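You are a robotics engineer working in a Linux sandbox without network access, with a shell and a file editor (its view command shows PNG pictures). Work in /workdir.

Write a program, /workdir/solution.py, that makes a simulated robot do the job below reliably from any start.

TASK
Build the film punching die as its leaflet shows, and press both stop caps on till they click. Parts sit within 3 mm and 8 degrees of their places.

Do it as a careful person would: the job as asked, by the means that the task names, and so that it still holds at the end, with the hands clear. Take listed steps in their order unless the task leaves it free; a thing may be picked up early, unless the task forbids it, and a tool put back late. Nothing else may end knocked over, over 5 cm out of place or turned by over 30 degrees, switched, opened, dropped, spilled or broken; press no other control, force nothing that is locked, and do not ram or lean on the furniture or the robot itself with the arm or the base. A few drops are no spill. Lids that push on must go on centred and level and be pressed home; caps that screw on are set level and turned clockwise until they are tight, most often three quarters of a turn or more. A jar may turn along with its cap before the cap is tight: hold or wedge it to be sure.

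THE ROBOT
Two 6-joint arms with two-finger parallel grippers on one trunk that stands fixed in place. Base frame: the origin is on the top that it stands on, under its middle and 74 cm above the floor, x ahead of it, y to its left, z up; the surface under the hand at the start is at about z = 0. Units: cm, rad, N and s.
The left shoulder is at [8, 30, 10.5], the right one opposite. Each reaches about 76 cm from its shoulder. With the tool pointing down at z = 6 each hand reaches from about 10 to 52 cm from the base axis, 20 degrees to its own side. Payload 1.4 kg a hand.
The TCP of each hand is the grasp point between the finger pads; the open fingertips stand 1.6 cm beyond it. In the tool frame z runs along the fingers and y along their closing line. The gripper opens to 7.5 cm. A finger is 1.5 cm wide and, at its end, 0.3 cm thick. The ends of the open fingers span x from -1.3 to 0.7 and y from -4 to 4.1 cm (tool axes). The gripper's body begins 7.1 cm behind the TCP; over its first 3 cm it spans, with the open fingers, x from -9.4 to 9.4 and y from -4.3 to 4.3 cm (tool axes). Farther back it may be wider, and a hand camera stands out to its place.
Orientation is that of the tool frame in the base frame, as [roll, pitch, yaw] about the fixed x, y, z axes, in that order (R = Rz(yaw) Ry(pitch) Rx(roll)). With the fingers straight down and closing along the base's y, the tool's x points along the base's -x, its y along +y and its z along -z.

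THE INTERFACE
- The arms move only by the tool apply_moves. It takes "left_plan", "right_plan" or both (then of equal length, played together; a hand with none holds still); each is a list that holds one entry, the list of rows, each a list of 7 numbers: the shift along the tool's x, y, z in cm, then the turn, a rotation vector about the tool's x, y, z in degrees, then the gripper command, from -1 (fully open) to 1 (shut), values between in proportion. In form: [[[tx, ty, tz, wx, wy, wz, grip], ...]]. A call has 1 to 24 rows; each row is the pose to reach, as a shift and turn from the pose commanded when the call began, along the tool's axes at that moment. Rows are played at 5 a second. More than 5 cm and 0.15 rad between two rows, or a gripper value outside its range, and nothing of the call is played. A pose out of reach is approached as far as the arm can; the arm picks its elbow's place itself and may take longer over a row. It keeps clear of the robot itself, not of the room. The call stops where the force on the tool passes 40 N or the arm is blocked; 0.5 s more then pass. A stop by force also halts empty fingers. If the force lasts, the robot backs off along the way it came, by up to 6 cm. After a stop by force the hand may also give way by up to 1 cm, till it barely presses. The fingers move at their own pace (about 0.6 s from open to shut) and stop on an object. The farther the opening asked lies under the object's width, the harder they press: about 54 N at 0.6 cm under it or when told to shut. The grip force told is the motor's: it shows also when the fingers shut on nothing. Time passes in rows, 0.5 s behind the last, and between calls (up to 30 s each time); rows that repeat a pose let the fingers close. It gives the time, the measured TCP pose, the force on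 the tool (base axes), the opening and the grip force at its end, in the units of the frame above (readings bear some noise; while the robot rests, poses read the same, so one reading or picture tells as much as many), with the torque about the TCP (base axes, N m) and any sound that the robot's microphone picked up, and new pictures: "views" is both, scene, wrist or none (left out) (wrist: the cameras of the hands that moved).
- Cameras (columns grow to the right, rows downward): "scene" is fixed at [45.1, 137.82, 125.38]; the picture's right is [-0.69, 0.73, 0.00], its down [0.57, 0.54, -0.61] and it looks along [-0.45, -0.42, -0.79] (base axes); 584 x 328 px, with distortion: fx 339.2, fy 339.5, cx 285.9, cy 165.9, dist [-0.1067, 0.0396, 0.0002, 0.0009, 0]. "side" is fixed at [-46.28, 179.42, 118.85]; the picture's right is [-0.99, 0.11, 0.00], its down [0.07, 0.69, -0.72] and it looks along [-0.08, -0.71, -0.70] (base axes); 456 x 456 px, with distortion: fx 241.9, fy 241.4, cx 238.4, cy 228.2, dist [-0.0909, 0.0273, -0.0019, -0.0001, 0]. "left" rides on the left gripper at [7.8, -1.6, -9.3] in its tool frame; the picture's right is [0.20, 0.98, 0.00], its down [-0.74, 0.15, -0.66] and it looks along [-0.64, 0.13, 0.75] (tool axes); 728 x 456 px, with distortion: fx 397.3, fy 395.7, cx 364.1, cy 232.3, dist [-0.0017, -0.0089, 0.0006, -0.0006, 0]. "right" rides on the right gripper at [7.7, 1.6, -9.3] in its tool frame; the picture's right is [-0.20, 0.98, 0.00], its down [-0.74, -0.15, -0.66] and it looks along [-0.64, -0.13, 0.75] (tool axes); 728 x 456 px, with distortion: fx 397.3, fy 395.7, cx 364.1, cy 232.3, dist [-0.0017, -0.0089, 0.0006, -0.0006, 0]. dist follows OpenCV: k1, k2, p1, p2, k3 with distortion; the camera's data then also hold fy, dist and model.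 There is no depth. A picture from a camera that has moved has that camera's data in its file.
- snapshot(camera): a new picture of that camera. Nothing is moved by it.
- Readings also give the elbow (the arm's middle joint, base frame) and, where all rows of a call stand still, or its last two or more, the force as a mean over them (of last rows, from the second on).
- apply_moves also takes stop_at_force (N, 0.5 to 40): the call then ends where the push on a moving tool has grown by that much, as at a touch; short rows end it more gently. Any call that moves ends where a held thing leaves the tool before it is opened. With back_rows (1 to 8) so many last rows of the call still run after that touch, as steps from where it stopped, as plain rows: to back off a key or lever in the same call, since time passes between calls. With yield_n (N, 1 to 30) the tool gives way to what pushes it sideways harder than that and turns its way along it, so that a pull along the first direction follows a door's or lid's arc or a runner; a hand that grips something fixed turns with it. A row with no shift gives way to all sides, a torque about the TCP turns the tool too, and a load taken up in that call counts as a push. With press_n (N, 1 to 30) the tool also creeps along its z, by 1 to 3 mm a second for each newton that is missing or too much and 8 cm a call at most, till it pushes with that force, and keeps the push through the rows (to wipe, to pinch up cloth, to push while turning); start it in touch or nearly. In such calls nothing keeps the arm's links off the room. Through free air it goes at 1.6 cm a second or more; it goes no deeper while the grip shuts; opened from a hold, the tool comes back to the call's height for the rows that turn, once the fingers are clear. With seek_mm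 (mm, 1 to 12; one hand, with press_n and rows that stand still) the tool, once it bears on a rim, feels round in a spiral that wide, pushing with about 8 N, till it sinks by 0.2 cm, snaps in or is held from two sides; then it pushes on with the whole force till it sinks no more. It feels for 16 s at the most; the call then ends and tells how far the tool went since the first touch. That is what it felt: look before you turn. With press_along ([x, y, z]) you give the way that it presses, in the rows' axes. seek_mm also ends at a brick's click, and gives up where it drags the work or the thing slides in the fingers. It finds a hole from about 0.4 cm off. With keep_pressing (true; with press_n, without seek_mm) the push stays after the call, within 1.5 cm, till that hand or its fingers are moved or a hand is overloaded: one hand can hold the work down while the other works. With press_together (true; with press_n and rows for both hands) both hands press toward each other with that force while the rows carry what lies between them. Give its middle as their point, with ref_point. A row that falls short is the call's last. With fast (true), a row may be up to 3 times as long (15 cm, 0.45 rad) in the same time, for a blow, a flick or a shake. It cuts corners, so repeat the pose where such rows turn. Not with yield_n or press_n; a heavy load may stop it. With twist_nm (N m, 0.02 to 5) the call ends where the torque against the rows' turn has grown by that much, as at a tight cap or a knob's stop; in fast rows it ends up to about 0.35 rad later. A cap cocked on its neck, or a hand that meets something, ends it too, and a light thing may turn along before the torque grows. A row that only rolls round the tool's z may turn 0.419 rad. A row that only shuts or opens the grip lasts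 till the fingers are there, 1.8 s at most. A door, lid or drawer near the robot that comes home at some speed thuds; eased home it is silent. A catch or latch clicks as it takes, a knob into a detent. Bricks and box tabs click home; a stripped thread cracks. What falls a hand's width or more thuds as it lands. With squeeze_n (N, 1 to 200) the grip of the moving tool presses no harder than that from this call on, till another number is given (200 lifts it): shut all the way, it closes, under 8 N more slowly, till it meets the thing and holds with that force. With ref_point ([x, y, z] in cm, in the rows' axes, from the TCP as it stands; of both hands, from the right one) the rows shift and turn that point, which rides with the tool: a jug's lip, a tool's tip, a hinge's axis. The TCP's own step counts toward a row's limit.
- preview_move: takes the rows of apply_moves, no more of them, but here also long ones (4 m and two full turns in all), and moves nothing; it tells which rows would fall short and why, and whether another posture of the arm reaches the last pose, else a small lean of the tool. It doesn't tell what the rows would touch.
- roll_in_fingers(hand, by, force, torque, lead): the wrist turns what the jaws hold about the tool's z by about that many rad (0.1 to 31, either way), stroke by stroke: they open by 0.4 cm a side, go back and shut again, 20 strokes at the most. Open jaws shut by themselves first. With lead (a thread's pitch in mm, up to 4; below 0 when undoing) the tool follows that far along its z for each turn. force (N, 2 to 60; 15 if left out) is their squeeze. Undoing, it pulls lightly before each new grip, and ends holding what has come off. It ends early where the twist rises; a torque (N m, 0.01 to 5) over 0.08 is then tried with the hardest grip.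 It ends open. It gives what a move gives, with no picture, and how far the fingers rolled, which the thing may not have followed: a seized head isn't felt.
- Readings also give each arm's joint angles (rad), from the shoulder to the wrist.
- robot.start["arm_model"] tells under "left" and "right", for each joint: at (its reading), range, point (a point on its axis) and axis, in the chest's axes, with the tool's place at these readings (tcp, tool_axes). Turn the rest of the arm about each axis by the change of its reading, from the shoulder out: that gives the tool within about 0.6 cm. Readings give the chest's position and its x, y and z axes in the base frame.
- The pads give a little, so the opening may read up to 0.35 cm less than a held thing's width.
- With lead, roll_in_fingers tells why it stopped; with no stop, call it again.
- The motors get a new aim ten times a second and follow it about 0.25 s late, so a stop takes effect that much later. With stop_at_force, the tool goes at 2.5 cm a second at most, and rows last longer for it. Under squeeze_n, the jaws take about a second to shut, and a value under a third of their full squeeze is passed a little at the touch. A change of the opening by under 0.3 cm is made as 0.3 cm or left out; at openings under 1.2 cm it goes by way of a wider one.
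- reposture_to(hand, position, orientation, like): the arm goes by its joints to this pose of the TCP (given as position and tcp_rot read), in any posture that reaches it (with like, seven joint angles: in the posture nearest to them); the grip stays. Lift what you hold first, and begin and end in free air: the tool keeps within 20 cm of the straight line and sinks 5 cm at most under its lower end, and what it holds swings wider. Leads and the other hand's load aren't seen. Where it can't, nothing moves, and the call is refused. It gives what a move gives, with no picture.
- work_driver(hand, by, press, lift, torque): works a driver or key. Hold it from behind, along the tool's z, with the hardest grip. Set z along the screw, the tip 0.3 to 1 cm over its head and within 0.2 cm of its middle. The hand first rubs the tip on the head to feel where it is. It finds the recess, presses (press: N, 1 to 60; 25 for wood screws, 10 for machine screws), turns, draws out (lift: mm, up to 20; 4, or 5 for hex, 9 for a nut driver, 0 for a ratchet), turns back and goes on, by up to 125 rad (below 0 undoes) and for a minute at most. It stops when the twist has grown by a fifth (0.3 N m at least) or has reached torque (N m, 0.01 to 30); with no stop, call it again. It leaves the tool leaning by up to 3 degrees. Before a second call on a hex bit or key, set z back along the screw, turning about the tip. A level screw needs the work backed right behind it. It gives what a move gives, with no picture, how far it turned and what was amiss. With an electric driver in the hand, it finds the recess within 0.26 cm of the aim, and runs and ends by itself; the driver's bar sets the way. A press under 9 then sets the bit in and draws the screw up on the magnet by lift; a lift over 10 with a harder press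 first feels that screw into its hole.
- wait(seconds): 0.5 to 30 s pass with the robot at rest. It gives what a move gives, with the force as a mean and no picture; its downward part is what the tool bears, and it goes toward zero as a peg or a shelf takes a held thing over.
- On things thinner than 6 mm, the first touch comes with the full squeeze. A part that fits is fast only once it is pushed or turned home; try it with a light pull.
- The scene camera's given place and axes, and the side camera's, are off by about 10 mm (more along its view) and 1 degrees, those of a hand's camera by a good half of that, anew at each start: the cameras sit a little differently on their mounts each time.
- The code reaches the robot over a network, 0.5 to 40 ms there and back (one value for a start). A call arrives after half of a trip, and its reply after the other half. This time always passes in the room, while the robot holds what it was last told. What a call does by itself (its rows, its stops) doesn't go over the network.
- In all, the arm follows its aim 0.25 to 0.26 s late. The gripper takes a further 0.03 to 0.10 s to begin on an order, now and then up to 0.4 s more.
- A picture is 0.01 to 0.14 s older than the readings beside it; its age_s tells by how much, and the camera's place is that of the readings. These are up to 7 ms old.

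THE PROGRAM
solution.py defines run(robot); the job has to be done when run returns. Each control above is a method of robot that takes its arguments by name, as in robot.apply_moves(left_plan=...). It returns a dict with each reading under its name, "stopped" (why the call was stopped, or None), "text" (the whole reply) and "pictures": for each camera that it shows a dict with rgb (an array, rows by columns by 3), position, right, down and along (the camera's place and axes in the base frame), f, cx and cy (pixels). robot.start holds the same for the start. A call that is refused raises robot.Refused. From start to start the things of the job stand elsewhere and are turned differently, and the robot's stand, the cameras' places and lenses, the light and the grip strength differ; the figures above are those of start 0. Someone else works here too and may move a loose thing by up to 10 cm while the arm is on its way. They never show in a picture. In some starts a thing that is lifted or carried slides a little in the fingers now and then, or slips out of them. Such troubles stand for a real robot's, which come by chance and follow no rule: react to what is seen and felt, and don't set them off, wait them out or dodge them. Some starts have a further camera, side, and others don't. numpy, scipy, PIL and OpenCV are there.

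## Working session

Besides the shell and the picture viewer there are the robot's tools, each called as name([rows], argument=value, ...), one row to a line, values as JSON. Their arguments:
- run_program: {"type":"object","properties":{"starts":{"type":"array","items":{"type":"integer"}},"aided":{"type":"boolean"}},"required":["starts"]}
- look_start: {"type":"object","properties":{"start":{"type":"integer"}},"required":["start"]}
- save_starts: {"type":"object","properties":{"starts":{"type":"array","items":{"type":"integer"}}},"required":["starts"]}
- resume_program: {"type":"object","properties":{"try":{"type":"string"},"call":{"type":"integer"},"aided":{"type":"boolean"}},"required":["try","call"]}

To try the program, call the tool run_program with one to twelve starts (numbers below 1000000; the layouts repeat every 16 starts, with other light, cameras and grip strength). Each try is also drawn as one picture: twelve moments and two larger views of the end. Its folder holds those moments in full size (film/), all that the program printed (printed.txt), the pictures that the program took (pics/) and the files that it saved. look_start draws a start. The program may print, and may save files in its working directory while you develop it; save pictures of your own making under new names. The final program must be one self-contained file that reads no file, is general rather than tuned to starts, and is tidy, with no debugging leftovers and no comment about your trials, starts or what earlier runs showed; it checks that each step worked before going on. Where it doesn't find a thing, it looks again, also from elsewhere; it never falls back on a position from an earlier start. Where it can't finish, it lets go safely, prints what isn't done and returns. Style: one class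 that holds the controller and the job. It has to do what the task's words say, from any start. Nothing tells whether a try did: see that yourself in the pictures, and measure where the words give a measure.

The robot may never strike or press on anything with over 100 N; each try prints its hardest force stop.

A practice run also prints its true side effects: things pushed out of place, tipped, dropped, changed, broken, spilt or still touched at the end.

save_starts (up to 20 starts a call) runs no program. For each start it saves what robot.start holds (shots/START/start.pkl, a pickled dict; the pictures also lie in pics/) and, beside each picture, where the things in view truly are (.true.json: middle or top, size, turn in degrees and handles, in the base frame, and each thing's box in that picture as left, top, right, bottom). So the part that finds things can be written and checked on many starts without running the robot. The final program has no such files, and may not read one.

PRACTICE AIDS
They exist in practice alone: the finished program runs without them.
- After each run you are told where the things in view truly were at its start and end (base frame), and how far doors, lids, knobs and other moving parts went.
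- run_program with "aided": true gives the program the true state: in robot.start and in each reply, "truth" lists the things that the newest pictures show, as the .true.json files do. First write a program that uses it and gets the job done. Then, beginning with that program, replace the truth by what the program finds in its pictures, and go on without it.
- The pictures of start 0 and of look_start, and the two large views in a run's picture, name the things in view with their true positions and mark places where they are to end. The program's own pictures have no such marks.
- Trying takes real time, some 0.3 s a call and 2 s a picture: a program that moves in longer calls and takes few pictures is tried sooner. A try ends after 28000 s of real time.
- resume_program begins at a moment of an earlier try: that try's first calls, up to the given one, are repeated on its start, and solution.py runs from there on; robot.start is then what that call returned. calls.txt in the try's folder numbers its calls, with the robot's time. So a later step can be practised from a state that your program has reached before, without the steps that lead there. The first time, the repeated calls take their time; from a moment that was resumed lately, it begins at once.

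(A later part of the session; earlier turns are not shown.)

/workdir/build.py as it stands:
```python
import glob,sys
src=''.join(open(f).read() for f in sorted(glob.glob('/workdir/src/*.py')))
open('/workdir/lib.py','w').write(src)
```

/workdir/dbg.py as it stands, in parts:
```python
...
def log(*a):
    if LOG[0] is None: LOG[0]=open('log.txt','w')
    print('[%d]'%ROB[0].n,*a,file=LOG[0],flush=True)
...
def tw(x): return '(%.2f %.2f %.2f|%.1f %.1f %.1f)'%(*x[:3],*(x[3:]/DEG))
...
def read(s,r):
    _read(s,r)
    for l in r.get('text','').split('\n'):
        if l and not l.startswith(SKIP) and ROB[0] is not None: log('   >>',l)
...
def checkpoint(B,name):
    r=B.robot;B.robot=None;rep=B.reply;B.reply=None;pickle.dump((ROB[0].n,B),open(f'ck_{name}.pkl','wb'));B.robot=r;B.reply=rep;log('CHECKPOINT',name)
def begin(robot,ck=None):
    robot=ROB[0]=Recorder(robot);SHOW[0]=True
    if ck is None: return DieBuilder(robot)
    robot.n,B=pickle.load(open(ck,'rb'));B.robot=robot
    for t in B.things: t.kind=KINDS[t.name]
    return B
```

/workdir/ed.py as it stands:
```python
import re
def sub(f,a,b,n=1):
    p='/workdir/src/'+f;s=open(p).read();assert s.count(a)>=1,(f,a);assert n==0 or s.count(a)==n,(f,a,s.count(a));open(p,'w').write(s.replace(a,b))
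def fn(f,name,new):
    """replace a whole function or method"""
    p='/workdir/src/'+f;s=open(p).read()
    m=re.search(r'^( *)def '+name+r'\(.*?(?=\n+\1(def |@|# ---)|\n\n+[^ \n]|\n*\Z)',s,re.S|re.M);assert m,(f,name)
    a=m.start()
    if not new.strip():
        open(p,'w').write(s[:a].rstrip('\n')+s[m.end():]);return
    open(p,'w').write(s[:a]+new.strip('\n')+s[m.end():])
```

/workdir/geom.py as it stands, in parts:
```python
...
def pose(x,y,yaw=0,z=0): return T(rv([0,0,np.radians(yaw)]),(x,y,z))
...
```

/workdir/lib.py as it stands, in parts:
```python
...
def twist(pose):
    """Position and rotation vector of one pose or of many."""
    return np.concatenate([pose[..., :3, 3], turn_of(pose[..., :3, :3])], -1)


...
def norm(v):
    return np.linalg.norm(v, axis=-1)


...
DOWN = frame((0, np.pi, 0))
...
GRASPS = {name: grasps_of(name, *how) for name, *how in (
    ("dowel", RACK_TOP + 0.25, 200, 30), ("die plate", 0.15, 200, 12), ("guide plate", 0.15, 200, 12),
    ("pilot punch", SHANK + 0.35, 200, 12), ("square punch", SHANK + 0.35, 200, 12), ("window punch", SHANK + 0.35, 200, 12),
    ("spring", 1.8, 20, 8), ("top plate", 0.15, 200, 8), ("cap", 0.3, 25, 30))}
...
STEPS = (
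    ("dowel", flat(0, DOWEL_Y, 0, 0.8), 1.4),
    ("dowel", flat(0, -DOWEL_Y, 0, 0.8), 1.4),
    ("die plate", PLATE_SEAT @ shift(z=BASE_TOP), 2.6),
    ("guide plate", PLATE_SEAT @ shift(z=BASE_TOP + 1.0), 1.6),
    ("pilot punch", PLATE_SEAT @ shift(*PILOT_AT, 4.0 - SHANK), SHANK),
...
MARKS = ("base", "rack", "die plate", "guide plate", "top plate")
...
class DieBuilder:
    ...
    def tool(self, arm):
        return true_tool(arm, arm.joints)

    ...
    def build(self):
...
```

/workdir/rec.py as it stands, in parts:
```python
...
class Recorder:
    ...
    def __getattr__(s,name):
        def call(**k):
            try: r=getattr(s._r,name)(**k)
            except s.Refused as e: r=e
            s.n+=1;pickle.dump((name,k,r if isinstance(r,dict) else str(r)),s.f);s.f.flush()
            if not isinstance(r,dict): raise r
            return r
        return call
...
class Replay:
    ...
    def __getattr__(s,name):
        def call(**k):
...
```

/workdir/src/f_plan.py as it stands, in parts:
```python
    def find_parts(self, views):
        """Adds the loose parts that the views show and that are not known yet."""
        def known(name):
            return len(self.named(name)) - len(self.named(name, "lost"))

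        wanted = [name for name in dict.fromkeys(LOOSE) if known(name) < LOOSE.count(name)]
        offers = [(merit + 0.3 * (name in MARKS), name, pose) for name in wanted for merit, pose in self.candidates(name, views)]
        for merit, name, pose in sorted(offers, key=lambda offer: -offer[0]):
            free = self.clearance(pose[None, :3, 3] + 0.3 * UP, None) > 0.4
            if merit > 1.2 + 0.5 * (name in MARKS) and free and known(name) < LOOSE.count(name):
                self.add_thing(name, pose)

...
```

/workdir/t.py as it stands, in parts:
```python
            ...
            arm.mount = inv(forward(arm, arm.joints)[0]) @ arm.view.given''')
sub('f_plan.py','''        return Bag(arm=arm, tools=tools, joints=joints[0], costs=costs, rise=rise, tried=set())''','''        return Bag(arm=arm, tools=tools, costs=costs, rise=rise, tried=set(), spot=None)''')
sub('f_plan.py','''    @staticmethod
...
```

```bash
cd /workdir && cat dbg.py rec.py crop.py show.py dv.py solution.py t2.py
```

```text
"""dev hooks: logging, overlays, checkpoints"""
import sys,os,pickle,time; sys.path.insert(0,'/workdir')
from lib import *
import lib
from rec import *
np.set_printoptions(precision=2,suppress=True,linewidth=200)
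LOG=[None];ROB=[None];T0=time.time()
def log(*a):
    if LOG[0] is None: LOG[0]=open('log.txt','w')
    print('[%d]'%ROB[0].n,*a,file=LOG[0],flush=True)
def draw(view,cam,movers,blockers=[],scale=2,gamma=.8,im=None,col=(0,255,0)):
    if im is None:
        im=cv2.resize(np.ascontiguousarray(view.rgb[...,::-1]).clip(0,255).astype('u1'),None,fx=scale,fy=scale,interpolation=cv2.INTER_CUBIC)
        im=(255*(im/255.)**gamma).astype('u1')
    for sh,M in movers:
        P=carry(M,edge_samples(sh,carry(inv(M),cam[:3,3]))[0]);P=P[in_sight(view,cam,P,list(movers)+list(blockers))]
        for p in project(view,cam,P)[0]: cv2.circle(im,tuple(np.round(((p+.5)*scale-.5)*16).astype(int)),12,col,-1,cv2.LINE_AA,4)
    return im
def tw(x): return '(%.2f %.2f %.2f|%.1f %.1f %.1f)'%(*x[:3],*(x[3:]/DEG))
SHOW=[False];OV={}
_fit=lib.fit
def fit(sights,origin,spread,seed=0):
    f=_fit(sights,origin,spread,seed)
    if SHOW[0] and len(sights)==1:
        v,cam,mv,bl=sights[0];name=[k for k,K in KINDS.items() if K.shape is mv[0][0]]
        log('   fit',*name,tw(f.x),'%.2f/%d'%(f.share,f.count))
        n=ROB[0].n;im=OV.get(n);OV.clear();OV[n]=draw(v,cam,[(s,f.move@M) for s,M in mv],bl,im=im,col=(0,255,0) if im is None else (0,0,255))
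        os.makedirs('ov',exist_ok=True);cv2.imwrite('ov/%04d.jpg'%n,OV[n],[1,92])
    return f
lib.fit=fit
def quiet(name):
    g=getattr(DieBuilder,name)
    def w(s,*a,**k):
        o=SHOW[0];SHOW[0]=False
        try: return g(s,*a,**k)
        finally: SHOW[0]=o
    setattr(DieBuilder,name,w)
for n in('survey','find_parts','measure_marks','candidates'): quiet(n)
_read=DieBuilder.read
SKIP=('left_','right_','chest','time_s','left joints','right joints','stops so far')
def read(s,r):
    _read(s,r)
    for l in r.get('text','').split('\n'):
        if l and not l.startswith(SKIP) and ROB[0] is not None: log('   >>',l)
DieBuilder.read=read
def checkpoint(B,name):
    r=B.robot;B.robot=None;rep=B.reply;B.reply=None;pickle.dump((ROB[0].n,B),open(f'ck_{name}.pkl','wb'));B.robot=r;B.reply=rep;log('CHECKPOINT',name)
def begin(robot,ck=None):
    robot=ROB[0]=Recorder(robot);SHOW[0]=True
    if ck is None: return DieBuilder(robot)
    robot.n,B=pickle.load(open(ck,'rb'));B.robot=robot
    for t in B.things: t.kind=KINDS[t.name]
    return B
"""recorder and replayer of robot calls"""
import pickle,time,numpy as np
class Recorder:
    def __init__(s,robot,path='calls.pkl'):
        s._r=robot;s.start=robot.start;s.Refused=robot.Refused;s.f=open(path,'wb');pickle.dump(robot.start,s.f);s.n=0
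    def __getattr__(s,name):
        def call(**k):
            try: r=getattr(s._r,name)(**k)
            except s.Refused as e: r=e
            s.n+=1;pickle.dump((name,k,r if isinstance(r,dict) else str(r)),s.f);s.f.flush()
            if not isinstance(r,dict): raise r
            return r
        return call
class End(BaseException): pass
def calls(d):
    f=open(d+'/calls.pkl','rb');yield pickle.load(f)
    while True:
        try: yield pickle.load(f)
        except EOFError: return
class Replay:
    class Refused(Exception): pass
    def __init__(s,d,strict=False): s.it=calls(d);s.start=next(s.it);s.n=0;s.strict=strict
    def __getattr__(s,name):
        def call(**k):
            while True:
                c=next(s.it,None);s.n+=1
                if c is None: raise End('end of record')
                if c[0]==name: break
                if c[0]=='preview_move': continue
                raise End(f'call {s.n}: {name} asked, {c[0]} recorded')
            if isinstance(c[2],str): raise s.Refused(c[2])
            return c[2]
        return call
import sys,cv2,glob
from mont import mont
# crop.py run cols x0 y0 x1 y1 scale n...
d=glob.glob('/workdir/runs/'+sys.argv[1]+'*')[0];cols=int(sys.argv[2]);x0,y0,x1,y1=[2*int(v) for v in sys.argv[3:7]];sc=float(sys.argv[7]);ims=[]
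for n in sys.argv[8:]:
    im=cv2.imread(f'{d}/ov/{int(n):04d}.jpg')
    if im is None:
        g=glob.glob(f"{d}/pics/{int(n):03d}_*.png")
        if not g: continue
        im=cv2.resize(cv2.imread(g[0]),None,fx=2,fy=2,interpolation=2)
    im=im[y0:y1,x0:x1].copy();cv2.putText(im,n,(5,35),0,1.1,(0,255,255),2);ims.append(im)
mont(ims,cols,'/workdir/v/a.png',sc)
from dv import *
from rec import calls
d=glob.glob('runs/'+sys.argv[1]+'*')[0];first=int(sys.argv[2]);it=calls(d);next(it);want=[tuple(map(int,a.split('-'))) for a in sys.argv[3:]];h=os.environ.get('H','left')
for n,(name,k,r) in enumerate(it,first+1):
    if any(w[0]<=n<=w[-1] for w in want) and name=='apply_moves':
        plan=[v for kk,v in k.items() if 'plan' in kk][0][0]
        print(n,len(plan),np.array(plan[-1]),{a:b for a,b in k.items() if 'plan' not in a and a!='views'},r[h+'_position'],r[h+'_ft_force'],r[h+'_gripper_width'],r[h+'_finger_force'],r['stopped'] or '')
"""offline helpers"""
import sys,os,pickle,glob,time
sys.path.insert(0,'/workdir'); exec(open('/workdir/build.py').read())
from lib import *
import lib
from mont import mont
np.set_printoptions(precision=2,suppress=True,linewidth=200)
def load(p): return pickle.load(open(p,'rb'))
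OFF=[0,-30,-10,-30,-40,0,-20,-40,-40,-40,-10,-30,-10,-30,-40,-30]
TR=load('/workdir/truth.pkl')
def tool(r,h): return frame(Rotation.from_euler('xyz',r[h+'_tcp_rot']).as_matrix(),r[h+'_position'])
def mkview(r,h):
    v=new_view(r['pictures'][h]);vars(v).update(hand=h,tool=tool(r,h),joints=np.array(r[h+'_joint angles'])[JOINTS],opening=r[h+'_gripper_width'],tag=r.get('tag'));return v
def views(D,tag=None): return [mkview(r,h) for r in D['log'] if tag is None or r.get('tag')==tag for h in r.get('pictures',{}) if h in HANDS]
def draw(view,cam,movers,blockers=[],scale=2,gamma=.8,im=None,col=(0,255,0)):
    if im is None:
        im=cv2.resize(np.ascontiguousarray(view.rgb[...,::-1]).clip(0,255).astype('u1'),None,fx=scale,fy=scale,interpolation=cv2.INTER_CUBIC)
        im=(255*(im/255.)**gamma).astype('u1')
    for sh,M in movers:
        P=carry(M,edge_samples(sh,carry(inv(M),cam[:3,3]))[0]);P=P[in_sight(view,cam,P,list(movers)+list(blockers))]
        for p in project(view,cam,P)[0]: cv2.circle(im,tuple(np.round(((p+.5)*scale-.5)*16).astype(int)),12,col,-1,cv2.LINE_AA,4)
    return im
def allpts(cam,movers):
    P=[];W=[]
    for sh,M in movers:
        p,w=edge_samples(sh,carry(inv(M),cam[:3,3]));P.append(carry(M,p));W.append(w@M[:3,:3].T)
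    return np.vstack(P),np.vstack(W)
def tune(sets,g,free,widths=(3,2,2,1.2,1.2,.8,.8,.8),gprior=.3):
    """sets: Bag(sights=fn(g)->[(view,cam,movers,blockers)], origin, spread, x)"""
    g0=dict(g)
    for width in widths:
        n=len(free);H=np.eye(n)/gprior**2;b=np.array([g0[k]-g[k] for k in free])/gprior**2;keep=[];res=[]
        for S in sets:
            move=S.origin@untwist(S.x)@inv(S.origin);Js=[];Gs=[];ms=[];ws=[]
            base=S.sights(g);pert=[]
            for k in free:
                for d in(1e-3,-1e-3):
                    p=S.sights({**g,k:g[k]+d})
                    if all(sum(len(s.points)+sum(len(r[3]) for r in s.rods) for s,_ in a[2])==sum(len(s.points)+sum(len(r[3]) for r in s.rods) for s,_ in c[2]) for a,c in zip(p,base)): break
                else: p=base
                pert.append((p,d))
            for i,(v,cam,mv,bl) in enumerate(base):
                mv=[(s,move@M) for s,M in mv];J,place,st=edge_profiles(v,cam,mv,bl,move@S.origin,int(3*width)+2)
                if not len(J): continue
                P,W=allpts(cam,mv);seen=in_sight(v,cam,P,bl+mv);uv=project(v,cam,P[seen])[0];t=unit(project(v,cam,P[seen]+.01*W[seen])[0]-uv);nn=np.c_[-t[:,1],t[:,0]]
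                Gs.append(np.array([((project(v,cam,allpts(cam,[(s,move@M) for s,M in p[i][2]])[0][seen])[0]-uv)*nn).sum(1)/d for p,d in pert]).reshape(n,len(uv)).T)
                pick=np.arange(len(place)),(st*np.exp(-.5*(place/(1.5*width))**2)).argmax(1)
                Js.append(J);ms.append(place[pick]);ws.append(st[pick]/(1+(place[pick]/width)**2)**2/.25)
            if not Js: continue
            J=np.vstack(Js);G=np.vstack(Gs);m=np.concatenate(ms);w=np.concatenate(ws);Pr=np.diag(1/np.square(S.spread))
            A=np.linalg.inv(J.T@(J*w[:,None])+Pr);B=J.T@(G*w[:,None]);c=J.T@(w*m)-Pr@S.x
            H+=G.T@(G*w[:,None])-B.T@A@B;b+=G.T@(w*m)-B.T@A@c;keep.append((S,A,B,c));res.append(np.abs(m));S.share=np.mean(np.exp(-.5*(m/.7)**2)*(w>0))
        d=np.linalg.solve(H,b) if n else np.zeros(0)
        for k,x in zip(free,d): g[k]=float(g[k]+x)
        for S,A,B,c in keep: S.x=S.x+A@(c-B@d)
    print('median miss',np.median(np.concatenate(res)),{k:(round(g[k],3),round(float(s),3)) for k,s in zip(free,np.sqrt(np.diag(np.linalg.inv(H))))})
    return g
from rec import calls
def getviews(run,first,B,want,hand=None):
    """views of recorded snapshots, with B's calibration"""
    it=calls(glob.glob('/workdir/runs/'+run+'*')[0]);next(it);out={};q={};op={}
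    for n,(name,k,r) in enumerate(it,first+1):
        if not isinstance(r,dict): continue
        for h in HANDS:
            if h+'_position' in r:
                a=B.arms[h];q[h]=(tool(r,h),np.array(r[h+'_joint angles'])[JOINTS]);op[h]=r[h+'_gripper_width']
        if name=='snapshot' and (want is None or n in want):
            h=k['camera'];a=B.arms[h];v=new_view(r['pictures'][h]);v.hand=h;v.joints=inverse(a,*q[h],a.low-.1,a.high+.1)[0];v.opening=op[h];v.labels=None
            v.riders=[(hand_shape(v.opening+.1,0),np.eye(4))];B.settle_view(v);v.truth=r.get('truth');out[n]=v
    return out
def ckpt(p):
    n,B=load(p)
    for t in B.things: t.kind=KINDS[t.name]
    return B
import sys; sys.path.insert(0,'/workdir')
from dbg import *
def place(B,th,plan,seat,rise):
    A=plan.arm;G=GRASPS[th.name];base=B.named('base')[0];guide=B.named('guide plate')[0] if 'punch' in th.name else base
    rel=inv(guide.pose)@base.pose@seat@G.poses[plan.regrasp]@inv(G.poses[plan.grasp])
    B.see_hold(B.look(A));B.go_up(A,.1)
    B.come_down(A,guide.pose@rel@inv(A.hold),rise+1.2)
    B.learn(A);P=guide.pose
    def see(spread,tag=''):
        nonlocal P
        v=B.look(A);B.see_hold(v);f=B.see_guide(v,guide,P,spread);P=f.pose
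        e=twist(inv(P@rel)@v.tool@A.hold);log(tag,' part off',tw(e),'F',A.force,'hold',tw(twist(A.hold@G.poses[plan.grasp])));return e
    see(.3)
    for d in ((.15,0),(0,.15),(-.2,.1),(.1,-.25),(0,0)):
        log('-- offset',d)
        B.move(A,P@rel@shift(*d,rise+.4)@inv(A.hold));e=see(.08,'hover')
        B.move(A,P@rel@shift(*d,rise-.6)@inv(A.hold),.2,stop_at_force=10);e=see(.08,'touch')
        if e[2]>rise-.35:
            t=B.reply.get('time_s');B.play(A,[A.aim]*3,press_n=8,seek_mm=4);A.aim=A.joints;log('time',B.reply['time_s']);e=see(.08,'sought')
        if d!=(0,0): B.lift(A,rise+.5-e[2]);see(.08,'lifted')
    B.play(A,[A.aim]*10,press_n=8);e=see(.08,'pressed')
    A.aim=A.joints
    B.open_to(A,A.width+1.0);th.pose=base.pose@seat;th.state='seated';th.on=base;A.held=None
    B.lift(A,2);B.look(A);B.go_up(A,max(rise-1,1))
def run(robot):
    B=begin(robot,'/workdir/runs/016_start2/ck_3.pkl');A=B.arms['left'];base=B.named('base')[0];rack=B.named('rack')[0]
    for op in (1.,-.3):
        A.grip=op
        T=rack.pose@flat(-1,0,0,RACK_TOP)@DOWN@shift(z=-TIP);B.come_down(A,T,2);P=B.see_guide(B.look(A),rack,rack.pose,.3).pose
        for z in (.8,-.2,-.4):
            B.move(A,shift(z=z)@P@inv(rack.pose)@T);v=B.look(A);P=B.see_guide(v,rack,P,.1).pose;log('tip',carry(inv(P)@v.tool,[0,0,TIP])-(0,0,RACK_TOP),A.force)
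        B.go_up(A,3)
    for k,(name,seat,rise) in list(enumerate(STEPS))[4:7]:
        th=B.named(name,'loose')[0];th.set_down=True;p=B.plan(th,B.named('base')[0].pose@seat,rise)
        log('STEP',name,p.arm.hand,p.cost)
        if not B.pick(th,p): log('pick failed');B.go_up(p.arm,2);continue
        log('width',p.arm.opening)
        place(B,th,p,seat,rise);checkpoint(B,k)
    A.grip=-1.;V=[]
    for yaw,y in ((0,-2),(0,2),(-.8,0),(.8,0),(-1.57,0),(1.57,0)):
        T=base.pose@flat(0,y,yaw,9.5)@shift(-1.5)@DOWN@shift(z=-TIP)
        B.come_down(A,T,.1) if not V else B.move(A,T,2);V.append(B.look(A))
    B.go_up(A,1);pickle.dump(V,open('around.pkl','wb'));checkpoint(B,'end')
from dv import *
from rec import *
for run,L in (('014_start7',7),('014_start0',0),('015_start2',2)):
    B=DieBuilder(Replay('runs/'+run));t=time.time()
    V=B.survey();B.base=B.named('base')[0];t1=time.time();c0=B.candidates
    def c(name,views):
        o=c0(name,views);print('  ',name,[(round(float(m),2),p[:2,3].round().tolist()) for m,p in sorted(o,key=lambda a:-a[0])[:5]]);return o
    B.candidates=c;B.find_parts(V);print(run,t1-t,time.time()-t1)
    for th in B.things[2:]:
        print(th.name,th.pose[:2,3],min((norm(th.pose[:2,3]-t['centre'][:2]).round(2),t['name']) for t in TR[L])[1],min(norm(th.pose[:2,3]-t['centre'][:2]).round(2) for t in TR[L]),end='; ')
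    print()
```

```bash
cd /workdir && cat >> dbg.py <<'EOF'
TN={'dowel':'steel dowel','die plate':'black die plate','guide plate':'brass guide plate','spring':'yellow die spring','top plate':'red top plate','cap':'black stop cap'}
TRUTH=[None]
_look=DieBuilder.look
def look(s,arm):
    v=_look(s,arm);v.truth=TRUTH[0]=ROB[0].last.get('truth') if hasattr(ROB[0],'last') else None;return v
DieBuilder.look=look
def true_of(name,near=None):
    c=[t for t in TRUTH[0] or [] if t['name']==TN.get(name,name)]
    if not c: return None
    return min(c,key=lambda t:norm(np.array(t['centre'][:2])-near[:2])) if near is not None else c[0]
def ts(name,near):
    t=true_of(name,near)
    return '' if t is None else 'TRUE %s yaw %s tilt %s'%(t['centre'],t.get('yaw'),t.get('tilt'))
def wrap(name,before=None,after=None):
    g=getattr(DieBuilder,name,None)
    if g is None: return
    def w(s,*a,**k):
        if before: before(s,*a,**k)
        try: r=g(s,*a,**k)
        except Setback as e:
            if not hasattr(e,'told'): e.told=1;log('SETBACK',e)
            raise
        if after: after(s,r,*a,**k)
        return r
    setattr(DieBuilder,name,w)
def _inst(s,name,seat,rise):
    k=[i for i,st in enumerate(STEPS) if st[1] is seat][0];checkpoint(s,k);log('STEP',k,name,'t=%.0f real %.0f'%(ROB[0].time,time.time()-T0))
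wrap('install',_inst)
def _plan(s,p,th,*a):
    if p is None: return log('PLAN none')
    g=GRASPS[th.name].poses[p.grasp]
    log('PLAN',th.name,th.pose[:2,3],p.arm.hand,'cost %.1f'%p.cost,'pitch %.2f'%np.arcsin(g[2,0]),'grasp',p.grasp,p.regrasp,'STAGE %s'%p.place.spot[:2,3] if p.place.spot is not None else '')
wrap('plan',None,_plan)
def _hold(s,arm): return tw(twist(arm.hold@GRASPS[arm.held.name].poses[arm.grasp]))
wrap('pick',None,lambda s,r,th,p:log('PICKED width %.2f'%p.arm.width,'hold',_hold(s,p.arm)))
wrap('press',lambda s,arm,tool,f:None,lambda s,r,arm,tool,f:log('  press',f,r,'dz %.2f'%(s.tool(arm)[2,3]-tool[2,3]),'F',arm.force))
wrap('offset',None,lambda s,r,v,goal,*a:log('  offset',r,'hold',_hold(s,s.arms[v.hand]),ts(s.arms[v.hand].held.name,(v.tool@s.arms[v.hand].hold)[:3,3])))
wrap('enter',None,lambda s,r,*a:log('ENTERED'))
wrap('height_over_seat',None,lambda s,r,arm,th:log('HEIGHT',th.name,r if r is None else round(r,2),ts(th.name,th.pose[:3,3])))
wrap('search',lambda s,*a:log('SEARCH',*a))
wrap('put_aside',lambda s,*a:log('PUT ASIDE'))
wrap('set_down',lambda s,*a:log('SET DOWN'))
wrap('seat');wrap('come_down');wrap('go_up')
wrap('find_parts',None,lambda s,r,v:log('THINGS',[(t.name,t.state,t.pose[:2,3].round(1).tolist()) for t in s.things]))
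EOF
python3 - <<'EOF'
p='/workdir/rec.py';s=open(p).read()
s=s.replace("s.n=0\n    def __getattr__(s,name):\n        def call(**k):\n            try:","s.n=0;s.last={};s.time=0\n    def __getattr__(s,name):\n        def call(**k):\n            try:")
s=s.replace("            if not isinstance(r,dict): raise r\n","            if not isinstance(r,dict): raise r\n            s.last=r;s.time=r.get('time_s',s.time)\n")
open(p,'w').write(s)
EOF
python3 - <<'EOF'
from ed import *
sub('f_plan.py','merit > 1.2 + 0.5 * (name in MARKS)','merit > 1.33 + 0.4 * (name in MARKS)')
EOF
cat > solution.py <<'EOF'
import sys; sys.path.insert(0,'/workdir')
from dbg import *
def run(robot):
    begin(robot).build()
EOF
python3 build.py && python3 -c "import dbg"; df -h /workdir | tail -1; du -sh runs
```

```text
/dev/vda        252G  3.3G   78G   4% /
1.8G	runs
```

run_program(starts=[1], aided=true)

```text
start 1: the program ran to its end; ended at 1730 s after 1672 calls; force stops 5, the hardest at 42 N; side effects: pd dowel1 is still touched; picture: runs/019_start1/film.png
truly, at the start (base frame, cm): black die plate middle [35.2, 36.0, 0.5], turned 3.0 degrees; brass guide plate middle [12.7, 6.4, 0.4], turned -174.0 degrees; red top plate middle [41.1, 12.6, 0.6], turned 70.0 degrees; window punch middle [25.7, 27.8, 1.7], turned 27.0 degrees; square punch middle [16.4, -5.9, 1.7], turned 11.0 degrees; yellow die spring middle [36.4, -3.6, 1.9], turned 118.0 degrees; yellow die spring middle [36.2, -14.5, 1.9], turned 96.0 degrees; black stop cap middle [41.9, -2.4, 0.9], turned -146.0 degrees; black stop cap middle [14.8, -13.5, 0.9], turned -162.0 degrees; cracked screen middle [25.5, -29.5, 1.6], turned -87.0 degrees; silver thumb nut middle [28.0, -43.4, 4.9],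 turned -90.0 degrees; black front bezel middle [28.0, -49.0, 3.8], turned -90.0 degrees; clear cover window middle [28.0, -49.0, 3.2], turned -90.0 degrees; new screen middle [28.0, -49.0, 2.6], turned -90.0 degrees; panel back case middle [28.0, -49.0, 2.9], turned -90.0 degrees; display leaflet middle [58.9, -49.0, 13.3], turned -90.0 degrees
truly, at the end (base frame, cm): black die plate middle [35.2, 36.0, 0.5], turned 3.0 degrees; brass guide plate middle [12.7, 6.4, 0.4], turned -174.0 degrees; red top plate middle [41.1, 12.6, 0.6], turned 70.0 degrees; window punch middle [25.7, 27.8, 1.7], turned 27.0 degrees; square punch middle [16.4, -5.9, 1.7], turned 11.0 degrees; steel dowel middle [34.3, 17.6, 0.4], turned -90.0 degrees; yellow die spring middle [36.4, -3.6, 1.9], turned 118.0 degrees; steel dowel middle [26.5, 30.3, 23.3], turned -171.0 degrees; yellow die spring middle [36.2, -14.5, 1.9], turned 96.0 degrees; black stop cap middle [41.9, -2.4, 0.9], turned -146.0 degrees; black stop cap middle [14.8, -13.5, 0.9], turned -162.0 degrees; cracked screen middle [25.5, -29.5, 1.6], turned -87.0 degrees; silver thumb nut middle [28.0, -43.4, 4.9], turned -90.0 degrees; black front bezel middle [28.0, -49.0, 3.8], turned -90.0 degrees; clear cover window middle [28.0, -49.0, 3.2], turned -90.0 degrees; new screen middle [28.0, -49.0, 2.6], turned -90.0 degrees
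Trying again: the dowel does not go in.
Trying again: the dowel does not go in.
Trying again: the dowel does not go in.
Trying again: the dowel does not go in.
Trying again: the dowel does not go in.
Trying again: the dowel does not go in.
Trying again: the dowel does not go in.
Trying again: the dowel does not go in.
Not done: dowel, dowel, die plate, guide plate, pilot punch, square punch, window punch, spring, spring, top plate, cap, cap
```

```bash
cd /workdir && head -150 runs/019_start1/log.txt | cut -c1-220
```

```text
[30] THINGS [('base', 'fixed', [28.0, 11.8]), ('guide plate', 'loose', [13.3, 7.3]), ('top plate', 'loose', [41.5, 14.3]), ('rack', 'fixed', [27.5, -8.7]), ('dowel', 'loose', [24.8, -6.4]), ('dowel', 'loose', [25.0, -11.
[30] CHECKPOINT 0
[30] STEP 0 dowel t=61 real 57
[32] PLAN dowel [24.83 -6.4 ] left cost 3.9 pitch -0.00 grasp 91 133 
[36]    fit rack (-0.03 -0.00 -0.02|0.0 0.1 0.0) 0.99/125
[39]    fit rack (0.08 0.07 -0.05|0.0 0.1 0.1) 0.99/127
[41]    >> stopped in row 8 (left hand): the force on the tool changed by as much as was asked; the commanded pose now lies on the row's line, as far along as the tool got
[42]    >> stopped in row 6 (left hand): the force on the tool changed by as much as was asked; the commanded pose now lies on the row's line, as far along as the tool got
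[42]   press 6 True dz 0.05 F [ 0.5 -1.   0.6]
[47]    fit rack (-0.01 0.01 0.08|0.0 0.1 0.0) 0.98/126
[50]    fit dowel (0.03 0.04 -0.00|0.0 0.0 -0.0) 0.70/61
[50]    fit dowel (0.03 0.04 -0.01|0.0 0.2 -0.0) 0.70/61
[50]    fit dowel (0.03 0.04 -0.02|0.0 0.2 -0.0) 0.70/61
[51] PICKED width 0.67 hold (0.05 0.04 -0.17|0.0 -0.1 0.0)
[54]    fit dowel (0.02 0.05 -0.00|0.0 0.1 -0.0) 0.66/61
[54]    fit dowel (0.02 0.06 0.06|0.0 0.6 -0.0) 0.67/61
[54]    fit dowel (0.02 0.07 0.13|0.0 0.8 -0.0) 0.68/61
[54]    fit base (-0.03 0.08 -0.00|0.1 0.1 0.1) 0.96/162
[54]   offset [-0.2  -0.21  2.7 ] hold (0.04 0.05 -0.17|0.0 -0.0 0.0) TRUE [27.7, 15.3, 5.5] yaw 0.0 tilt 0
[56]    fit dowel (0.02 0.04 -0.00|0.0 0.1 -0.0) 0.68/61
[56]    fit dowel (0.02 0.04 -0.03|0.0 0.3 -0.0) 0.68/61
[56]    fit dowel (0.02 0.03 -0.04|0.0 0.3 -0.0) 0.68/61
[56]    fit base (-0.03 0.02 0.02|0.1 -0.0 0.0) 0.97/159
[56]   offset [-0.06 -0.03  1.97] hold (0.04 0.04 -0.17|0.0 -0.0 0.0) TRUE [27.5, 15.4, 4.7] yaw 0.0 tilt 0
[60]    fit dowel (0.02 0.05 -0.00|-0.0 0.1 0.0) 0.72/61
[60]    fit dowel (0.02 0.05 0.05|0.0 0.6 -0.0) 0.72/61
[60]    fit dowel (0.02 0.06 0.10|0.0 0.8 -0.0) 0.72/61
[60]    fit base (-0.02 -0.02 -0.02|-0.1 0.1 -0.1) 0.96/157
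[60]   offset [0.03 0.06 1.64] hold (0.04 0.05 -0.17|-0.0 -0.0 0.0) TRUE [27.5, 15.5, 4.4] yaw 0.0 tilt 0
[61]    >> stopped in row 10 (left hand): the force on the tool changed by as much as was asked; the commanded pose now lies on the row's line, as far along as the tool got
[62]    >> stopped in row 7 (left hand): the force on the tool changed by as much as was asked; the commanded pose now lies on the row's line, as far along as the tool got
[62]   press 10 True dz -0.13 F [-0.5  0.2  0.4]
[63]    fit dowel (0.01 0.05 0.00|-0.0 -0.0 0.0) 0.58/61
[63]    fit dowel (-0.02 0.09 0.18|-0.1 -1.1 0.0) 0.68/61
[63]    fit dowel (-0.01 0.11 0.31|-0.0 -0.8 0.0) 0.70/61
[63]    fit base (0.02 -0.01 0.02|0.1 -0.1 0.0) 0.96/144
[63]   offset [-0.   -0.02  0.95] hold (0.03 0.05 -0.17|-0.0 -0.1 0.0) TRUE [27.5, 15.5, 3.7] yaw 0.0 tilt 0
[69]    fit dowel (0.02 0.04 -0.00|0.0 0.1 -0.0) 0.70/61
[69]    fit dowel (0.02 0.04 -0.02|0.0 0.3 -0.0) 0.68/61
[69]    fit dowel (0.02 0.04 -0.02|0.0 0.3 -0.0) 0.70/61
[69]    fit base (-0.05 -0.03 -0.08|0.0 -0.0 -0.1) 0.97/160
[69]   offset [ 0.06 -0.01  2.06] hold (0.04 0.04 -0.17|0.0 -0.1 0.0) TRUE [27.5, 15.6, 4.8] yaw 0.0 tilt 0
[73]    fit dowel (0.02 0.04 -0.00|-0.0 0.0 0.0) 0.71/61
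[73]    fit dowel (0.02 0.05 0.03|0.0 0.5 -0.0) 0.71/61
[73]    fit dowel (0.02 0.05 0.07|0.0 0.6 -0.0) 0.71/61
[73]    fit base (-0.02 -0.05 0.08|-0.0 -0.0 -0.1) 0.97/153
[73]   offset [-0.01  0.02  1.43] hold (0.04 0.04 -0.17|-0.0 -0.1 0.0) TRUE [27.5, 15.5, 4.2] yaw 0.0 tilt 1
[74]    >> stopped in row 10 (left hand): the force on the tool changed by as much as was asked; the commanded pose now lies on the row's line, as far along as the tool got
[75]    >> stopped in row 7 (left hand): the force on the tool changed by as much as was asked; the commanded pose now lies on the row's line, as far along as the tool got
[75]   press 10 True dz -0.06 F [-1.2  1.2 -0.5]
[76]    fit dowel (0.02 0.05 0.00|-0.0 -0.0 0.0) 0.59/61
[76]    fit dowel (-0.03 0.10 0.23|-0.1 -1.3 0.1) 0.69/61
[76]    fit dowel (-0.02 0.12 0.39|-0.1 -0.9 0.0) 0.71/61
[76]    fit base (0.02 0.04 0.02|-0.0 0.0 0.1) 0.95/143
[76]   offset [-0.   -0.02  0.92] hold (0.04 0.05 -0.17|-0.1 -0.1 0.0) TRUE [27.5, 15.5, 3.7] yaw 0.0 tilt 0
[82]    fit dowel (0.02 0.04 -0.00|0.0 0.1 -0.0) 0.68/61
[82]    fit dowel (0.02 0.04 -0.01|0.0 0.3 -0.0) 0.68/61
[82]    fit dowel (0.02 0.04 -0.01|0.0 0.3 -0.0) 0.68/61
[82]    fit base (0.09 0.06 -0.02|0.0 0.0 0.1) 0.97/157
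[82]   offset [-0.14  0.09  1.82] hold (0.04 0.04 -0.17|0.0 -0.1 0.0) TRUE [27.4, 15.4, 4.6] yaw 0.0 tilt 0
[86]    fit dowel (0.02 0.04 -0.00|-0.0 0.1 0.0) 0.69/61
[86]    fit dowel (0.03 0.05 0.03|-0.0 0.5 0.0) 0.69/61
[86]    fit dowel (0.03 0.05 0.05|0.0 0.6 -0.0) 0.69/61
[86]    fit base (-0.00 0.03 -0.01|0.1 -0.0 0.0) 0.97/154
[86]   offset [-0.16  0.    1.46] hold (0.04 0.04 -0.17|-0.0 -0.0 0.0) TRUE [27.5, 15.3, 4.2] yaw 0.0 tilt 0
[87]    >> stopped in row 7 (left hand): the force on the tool changed by as much as was asked; the commanded pose now lies on the row's line, as far along as the tool got
[87]   press 10 True dz 0.48 F [-0.5 -0.9  0.1]
[88]    fit dowel (0.02 0.05 -0.00|-0.0 0.0 0.0) 0.71/61
[88]    fit dowel (0.02 0.06 0.08|0.0 0.5 -0.0) 0.72/61
[88]    fit dowel (0.02 0.07 0.14|0.0 0.7 -0.0) 0.73/61
[88]    fit base (-0.00 -0.03 0.01|-0.2 -0.0 0.1) 0.97/151
[88]   offset [0.   0.11 1.43] hold (0.04 0.05 -0.17|-0.0 -0.1 0.0) TRUE [27.4, 15.5, 4.2] yaw 0.0 tilt 0
[93]    fit dowel (0.02 0.04 -0.00|0.0 0.1 -0.0) 0.68/61
[93]    fit dowel (0.03 0.04 -0.02|0.0 0.3 -0.0) 0.68/61
[93]    fit dowel (0.03 0.04 -0.02|0.0 0.3 -0.0) 0.68/61
[93]    fit base (-0.01 0.00 0.00|0.0 0.1 -0.1) 0.97/159
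[93]   offset [-0.09 -0.14  1.95] hold (0.04 0.04 -0.17|0.0 -0.0 0.0) TRUE [27.6, 15.4, 4.7] yaw 0.0 tilt 0
[97]    fit dowel (0.02 0.04 -0.00|0.0 0.1 -0.0) 0.69/61
[97]    fit dowel (0.02 0.05 0.01|0.0 0.5 -0.0) 0.69/61
[97]    fit dowel (0.02 0.05 0.02|0.0 0.6 -0.0) 0.69/61
[97]    fit base (-0.05 -0.05 0.02|0.0 -0.1 -0.1) 0.96/158
[97]   offset [ 0.01 -0.02  1.52] hold (0.04 0.04 -0.17|0.0 -0.0 0.0) TRUE [27.5, 15.5, 4.3] yaw 0.0 tilt 0
[101]    fit dowel (0.02 0.04 -0.00|-0.0 0.1 0.0) 0.74/61
[101]    fit dowel (0.02 0.04 -0.00|-0.0 0.4 0.0) 0.74/61
[101]    fit dowel (0.02 0.04 0.00|-0.0 0.4 0.0) 0.73/61
[101]    fit base (-0.05 -0.02 -0.01|0.1 0.0 -0.1) 0.98/155
[101]   offset [-0.11 -0.1   1.68] hold (0.04 0.04 -0.17|-0.0 -0.0 0.0) TRUE [27.6, 15.4, 4.4] yaw 0.0 tilt 0
[102]    >> stopped in row 8 (left hand): the force on the tool changed by as much as was asked; the commanded pose now lies on the row's line, as far along as the tool got
[103]    >> stopped in row 10 (left hand): the force on the tool changed by as much as was asked; the commanded pose now lies on the row's line, as far along as the tool got
[104]    >> stopped in row 6 (left hand): the force on the tool changed by as much as was asked; the commanded pose now lies on the row's line, as far along as the tool got
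[104]   press 10 True dz -0.06 F [-3.4  3.3  0.2]
[105]    fit dowel (0.01 0.05 0.00|-0.0 -0.0 0.0) 0.59/61
[105]    fit dowel (-0.01 0.08 0.15|-0.0 -1.1 0.0) 0.66/61
[105]    fit dowel (-0.01 0.10 0.30|-0.0 -0.8 0.0) 0.67/61
[105]    fit base (0.06 0.02 -0.01|-0.0 0.0 0.2) 0.95/144
[105]   offset [ 0.   -0.02  0.96] hold (0.03 0.05 -0.17|-0.0 -0.1 0.0) TRUE [27.5, 15.5, 3.7] yaw 0.0 tilt 0
[111]    fit dowel (0.02 0.04 -0.00|0.0 0.1 -0.0) 0.69/61
[111]    fit dowel (0.03 0.04 -0.01|0.0 0.4 -0.0) 0.68/61
[111]    fit dowel (0.03 0.04 -0.00|0.0 0.5 -0.0) 0.67/61
[111]    fit base (0.05 0.04 0.01|-0.0 -0.0 0.1) 0.97/158
[111]   offset [-0.11  0.13  1.93] hold (0.04 0.04 -0.17|0.0 -0.0 0.0) TRUE [27.4, 15.4, 4.7] yaw 0.0 tilt 0
[115]    fit dowel (0.02 0.04 -0.00|0.0 0.0 -0.0) 0.68/61
[115]    fit dowel (0.02 0.05 0.01|0.0 0.3 -0.0) 0.69/61
[115]    fit dowel (0.02 0.05 0.01|0.0 0.4 -0.0) 0.68/61
[115]    fit base (-0.03 0.01 -0.02|-0.0 0.0 -0.0) 0.97/155
[115]   offset [-0.16 -0.12  1.55] hold (0.04 0.04 -0.17|0.0 -0.1 0.0) TRUE [27.6, 15.3, 4.3] yaw 0.0 tilt 0
[119]    fit dowel (0.02 0.04 -0.00|-0.0 0.1 0.0) 0.70/61
[119]    fit dowel (0.02 0.05 0.05|-0.0 0.6 0.0) 0.71/61
[119]    fit dowel (0.02 0.06 0.09|-0.0 0.7 0.0) 0.71/61
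[119]    fit base (-0.02 -0.03 0.02|0.1 -0.0 -0.1) 0.97/155
[119]   offset [-0.1  -0.01  1.61] hold (0.04 0.04 -0.17|-0.0 -0.0 0.0) TRUE [27.5, 15.4, 4.4] yaw 0.0 tilt 0
[120]    >> stopped in row 12 (left hand): the force on the tool changed by as much as was asked; the commanded pose now lies on the row's line, as far along as the tool got
[121]    >> stopped in row 8 (left hand): the force on the tool changed by as much as was asked; the commanded pose now lies on the row's line, as far along as the tool got
[121]   press 10 True dz -0.06 F [ 3.4 -1.5 -0.1]
[122]    fit dowel (0.01 0.05 0.00|-0.0 -0.0 0.0) 0.59/61
[122]    fit dowel (-0.03 0.08 0.16|-0.1 -1.4 0.0) 0.67/61
[122]    fit dowel (-0.02 0.10 0.29|-0.1 -1.4 0.0) 0.68/61
[122]    fit base (-0.07 -0.06 -0.00|0.1 0.0 -0.1) 0.96/142
[122]   offset [-0.   -0.01  0.92] hold (0.03 0.05 -0.17|-0.0 -0.1 0.0) TRUE [27.5, 15.5, 3.7] yaw 0.0 tilt 0
[128]    fit dowel (0.02 0.04 -0.00|0.0 0.1 -0.0) 0.71/61
[128]    fit dowel (0.02 0.03 -0.04|0.0 0.3 -0.0) 0.71/61
[128]    fit dowel (0.02 0.03 -0.08|0.0 0.2 0.0) 0.71/61
[128]    fit base (0.06 0.04 -0.03|-0.0 -0.0 0.1) 0.97/157
[128]   offset [-0.15  0.04  1.9 ] hold (0.04 0.04 -0.17|0.0 -0.0 0.0) TRUE [27.5, 15.3, 4.7] yaw 0.0 tilt 0
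[132]    fit dowel (0.02 0.04 -0.00|-0.0 0.1 0.0) 0.69/61
[132]    fit dowel (0.02 0.05 0.02|0.0 0.4 -0.0) 0.69/61
[132]    fit dowel (0.03 0.05 0.05|0.0 0.5 -0.0) 0.69/61
[132]    fit base (0.05 0.06 0.02|-0.0 0.0 0.1) 0.96/154
[132]   offset [-0.2   0.1   1.47] hold (0.04 0.04 -0.17|-0.0 -0.1 0.0) TRUE [27.4, 15.3, 4.2] yaw 0.0 tilt 1
[136]    fit dowel (0.02 0.04 -0.00|-0.0 0.1 0.0) 0.70/61
[136]    fit dowel (0.02 0.05 0.06|0.0 0.5 -0.0) 0.70/61
[136]    fit dowel (0.02 0.06 0.12|0.0 0.8 -0.0) 0.70/61
[136]    fit base (0.03 0.01 -0.00|-0.0 -0.0 0.0) 0.96/156
[136]   offset [-0.13 -0.06  1.47] hold (0.04 0.04 -0.17|-0.0 -0.1 0.0) TRUE [27.6, 15.4, 4.2] yaw 0.0 tilt 0
[137]    >> stopped in row 7 (left hand): the force on the tool changed by as much as was asked; the commanded pose now lies on the row's line, as far along as the tool got
[137]   press 10 True dz 0.48 F [ 0.  -0.8  0.4]
[138]    fit dowel (0.02 0.04 -0.00|-0.0 0.1 0.0) 0.72/61
[138]    fit dowel (0.02 0.05 0.03|-0.0 0.5 0.0) 0.72/61
[138]    fit dowel (0.02 0.05 0.05|-0.0 0.6 0.0) 0.72/61
[138]    fit base (-0.01 -0.04 -0.01|0.0 -0.0 -0.1) 0.97/156
[138]   offset [-0.06  0.02  1.47] hold (0.04 0.04 -0.17|-0.0 -0.0 0.0) TRUE [27.5, 15.4, 4.2] yaw 0.0 tilt 0
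[143]    fit dowel (0.02 0.04 -0.00|-0.0 0.0 0.0) 0.74/61
[143]    fit dowel (0.02 0.05 0.03|0.0 0.4 -0.0) 0.75/61
[143]    fit dowel (0.02 0.05 0.06|0.0 0.5 -0.0) 0.74/61
[143]    fit base (-0.09 -0.02 0.02|-0.0 0.1 -0.1) 0.99/158
[143]   offset [-0.1  -0.17  1.89] hold (0.04 0.04 -0.17|-0.0 -0.1 0.0) TRUE [27.7, 15.4, 4.6] yaw 1.0 tilt 0
[147]    fit dowel (0.02 0.04 -0.00|-0.0 0.1 0.0) 0.69/61
[147]    fit dowel (0.02 0.05 0.03|-0.0 0.5 0.0) 0.70/61
[147]    fit dowel (0.02 0.05 0.08|-0.0 0.6 0.0) 0.70/61
[147]    fit base (0.04 -0.00 0.03|-0.0 -0.1 -0.0) 0.97/154
```

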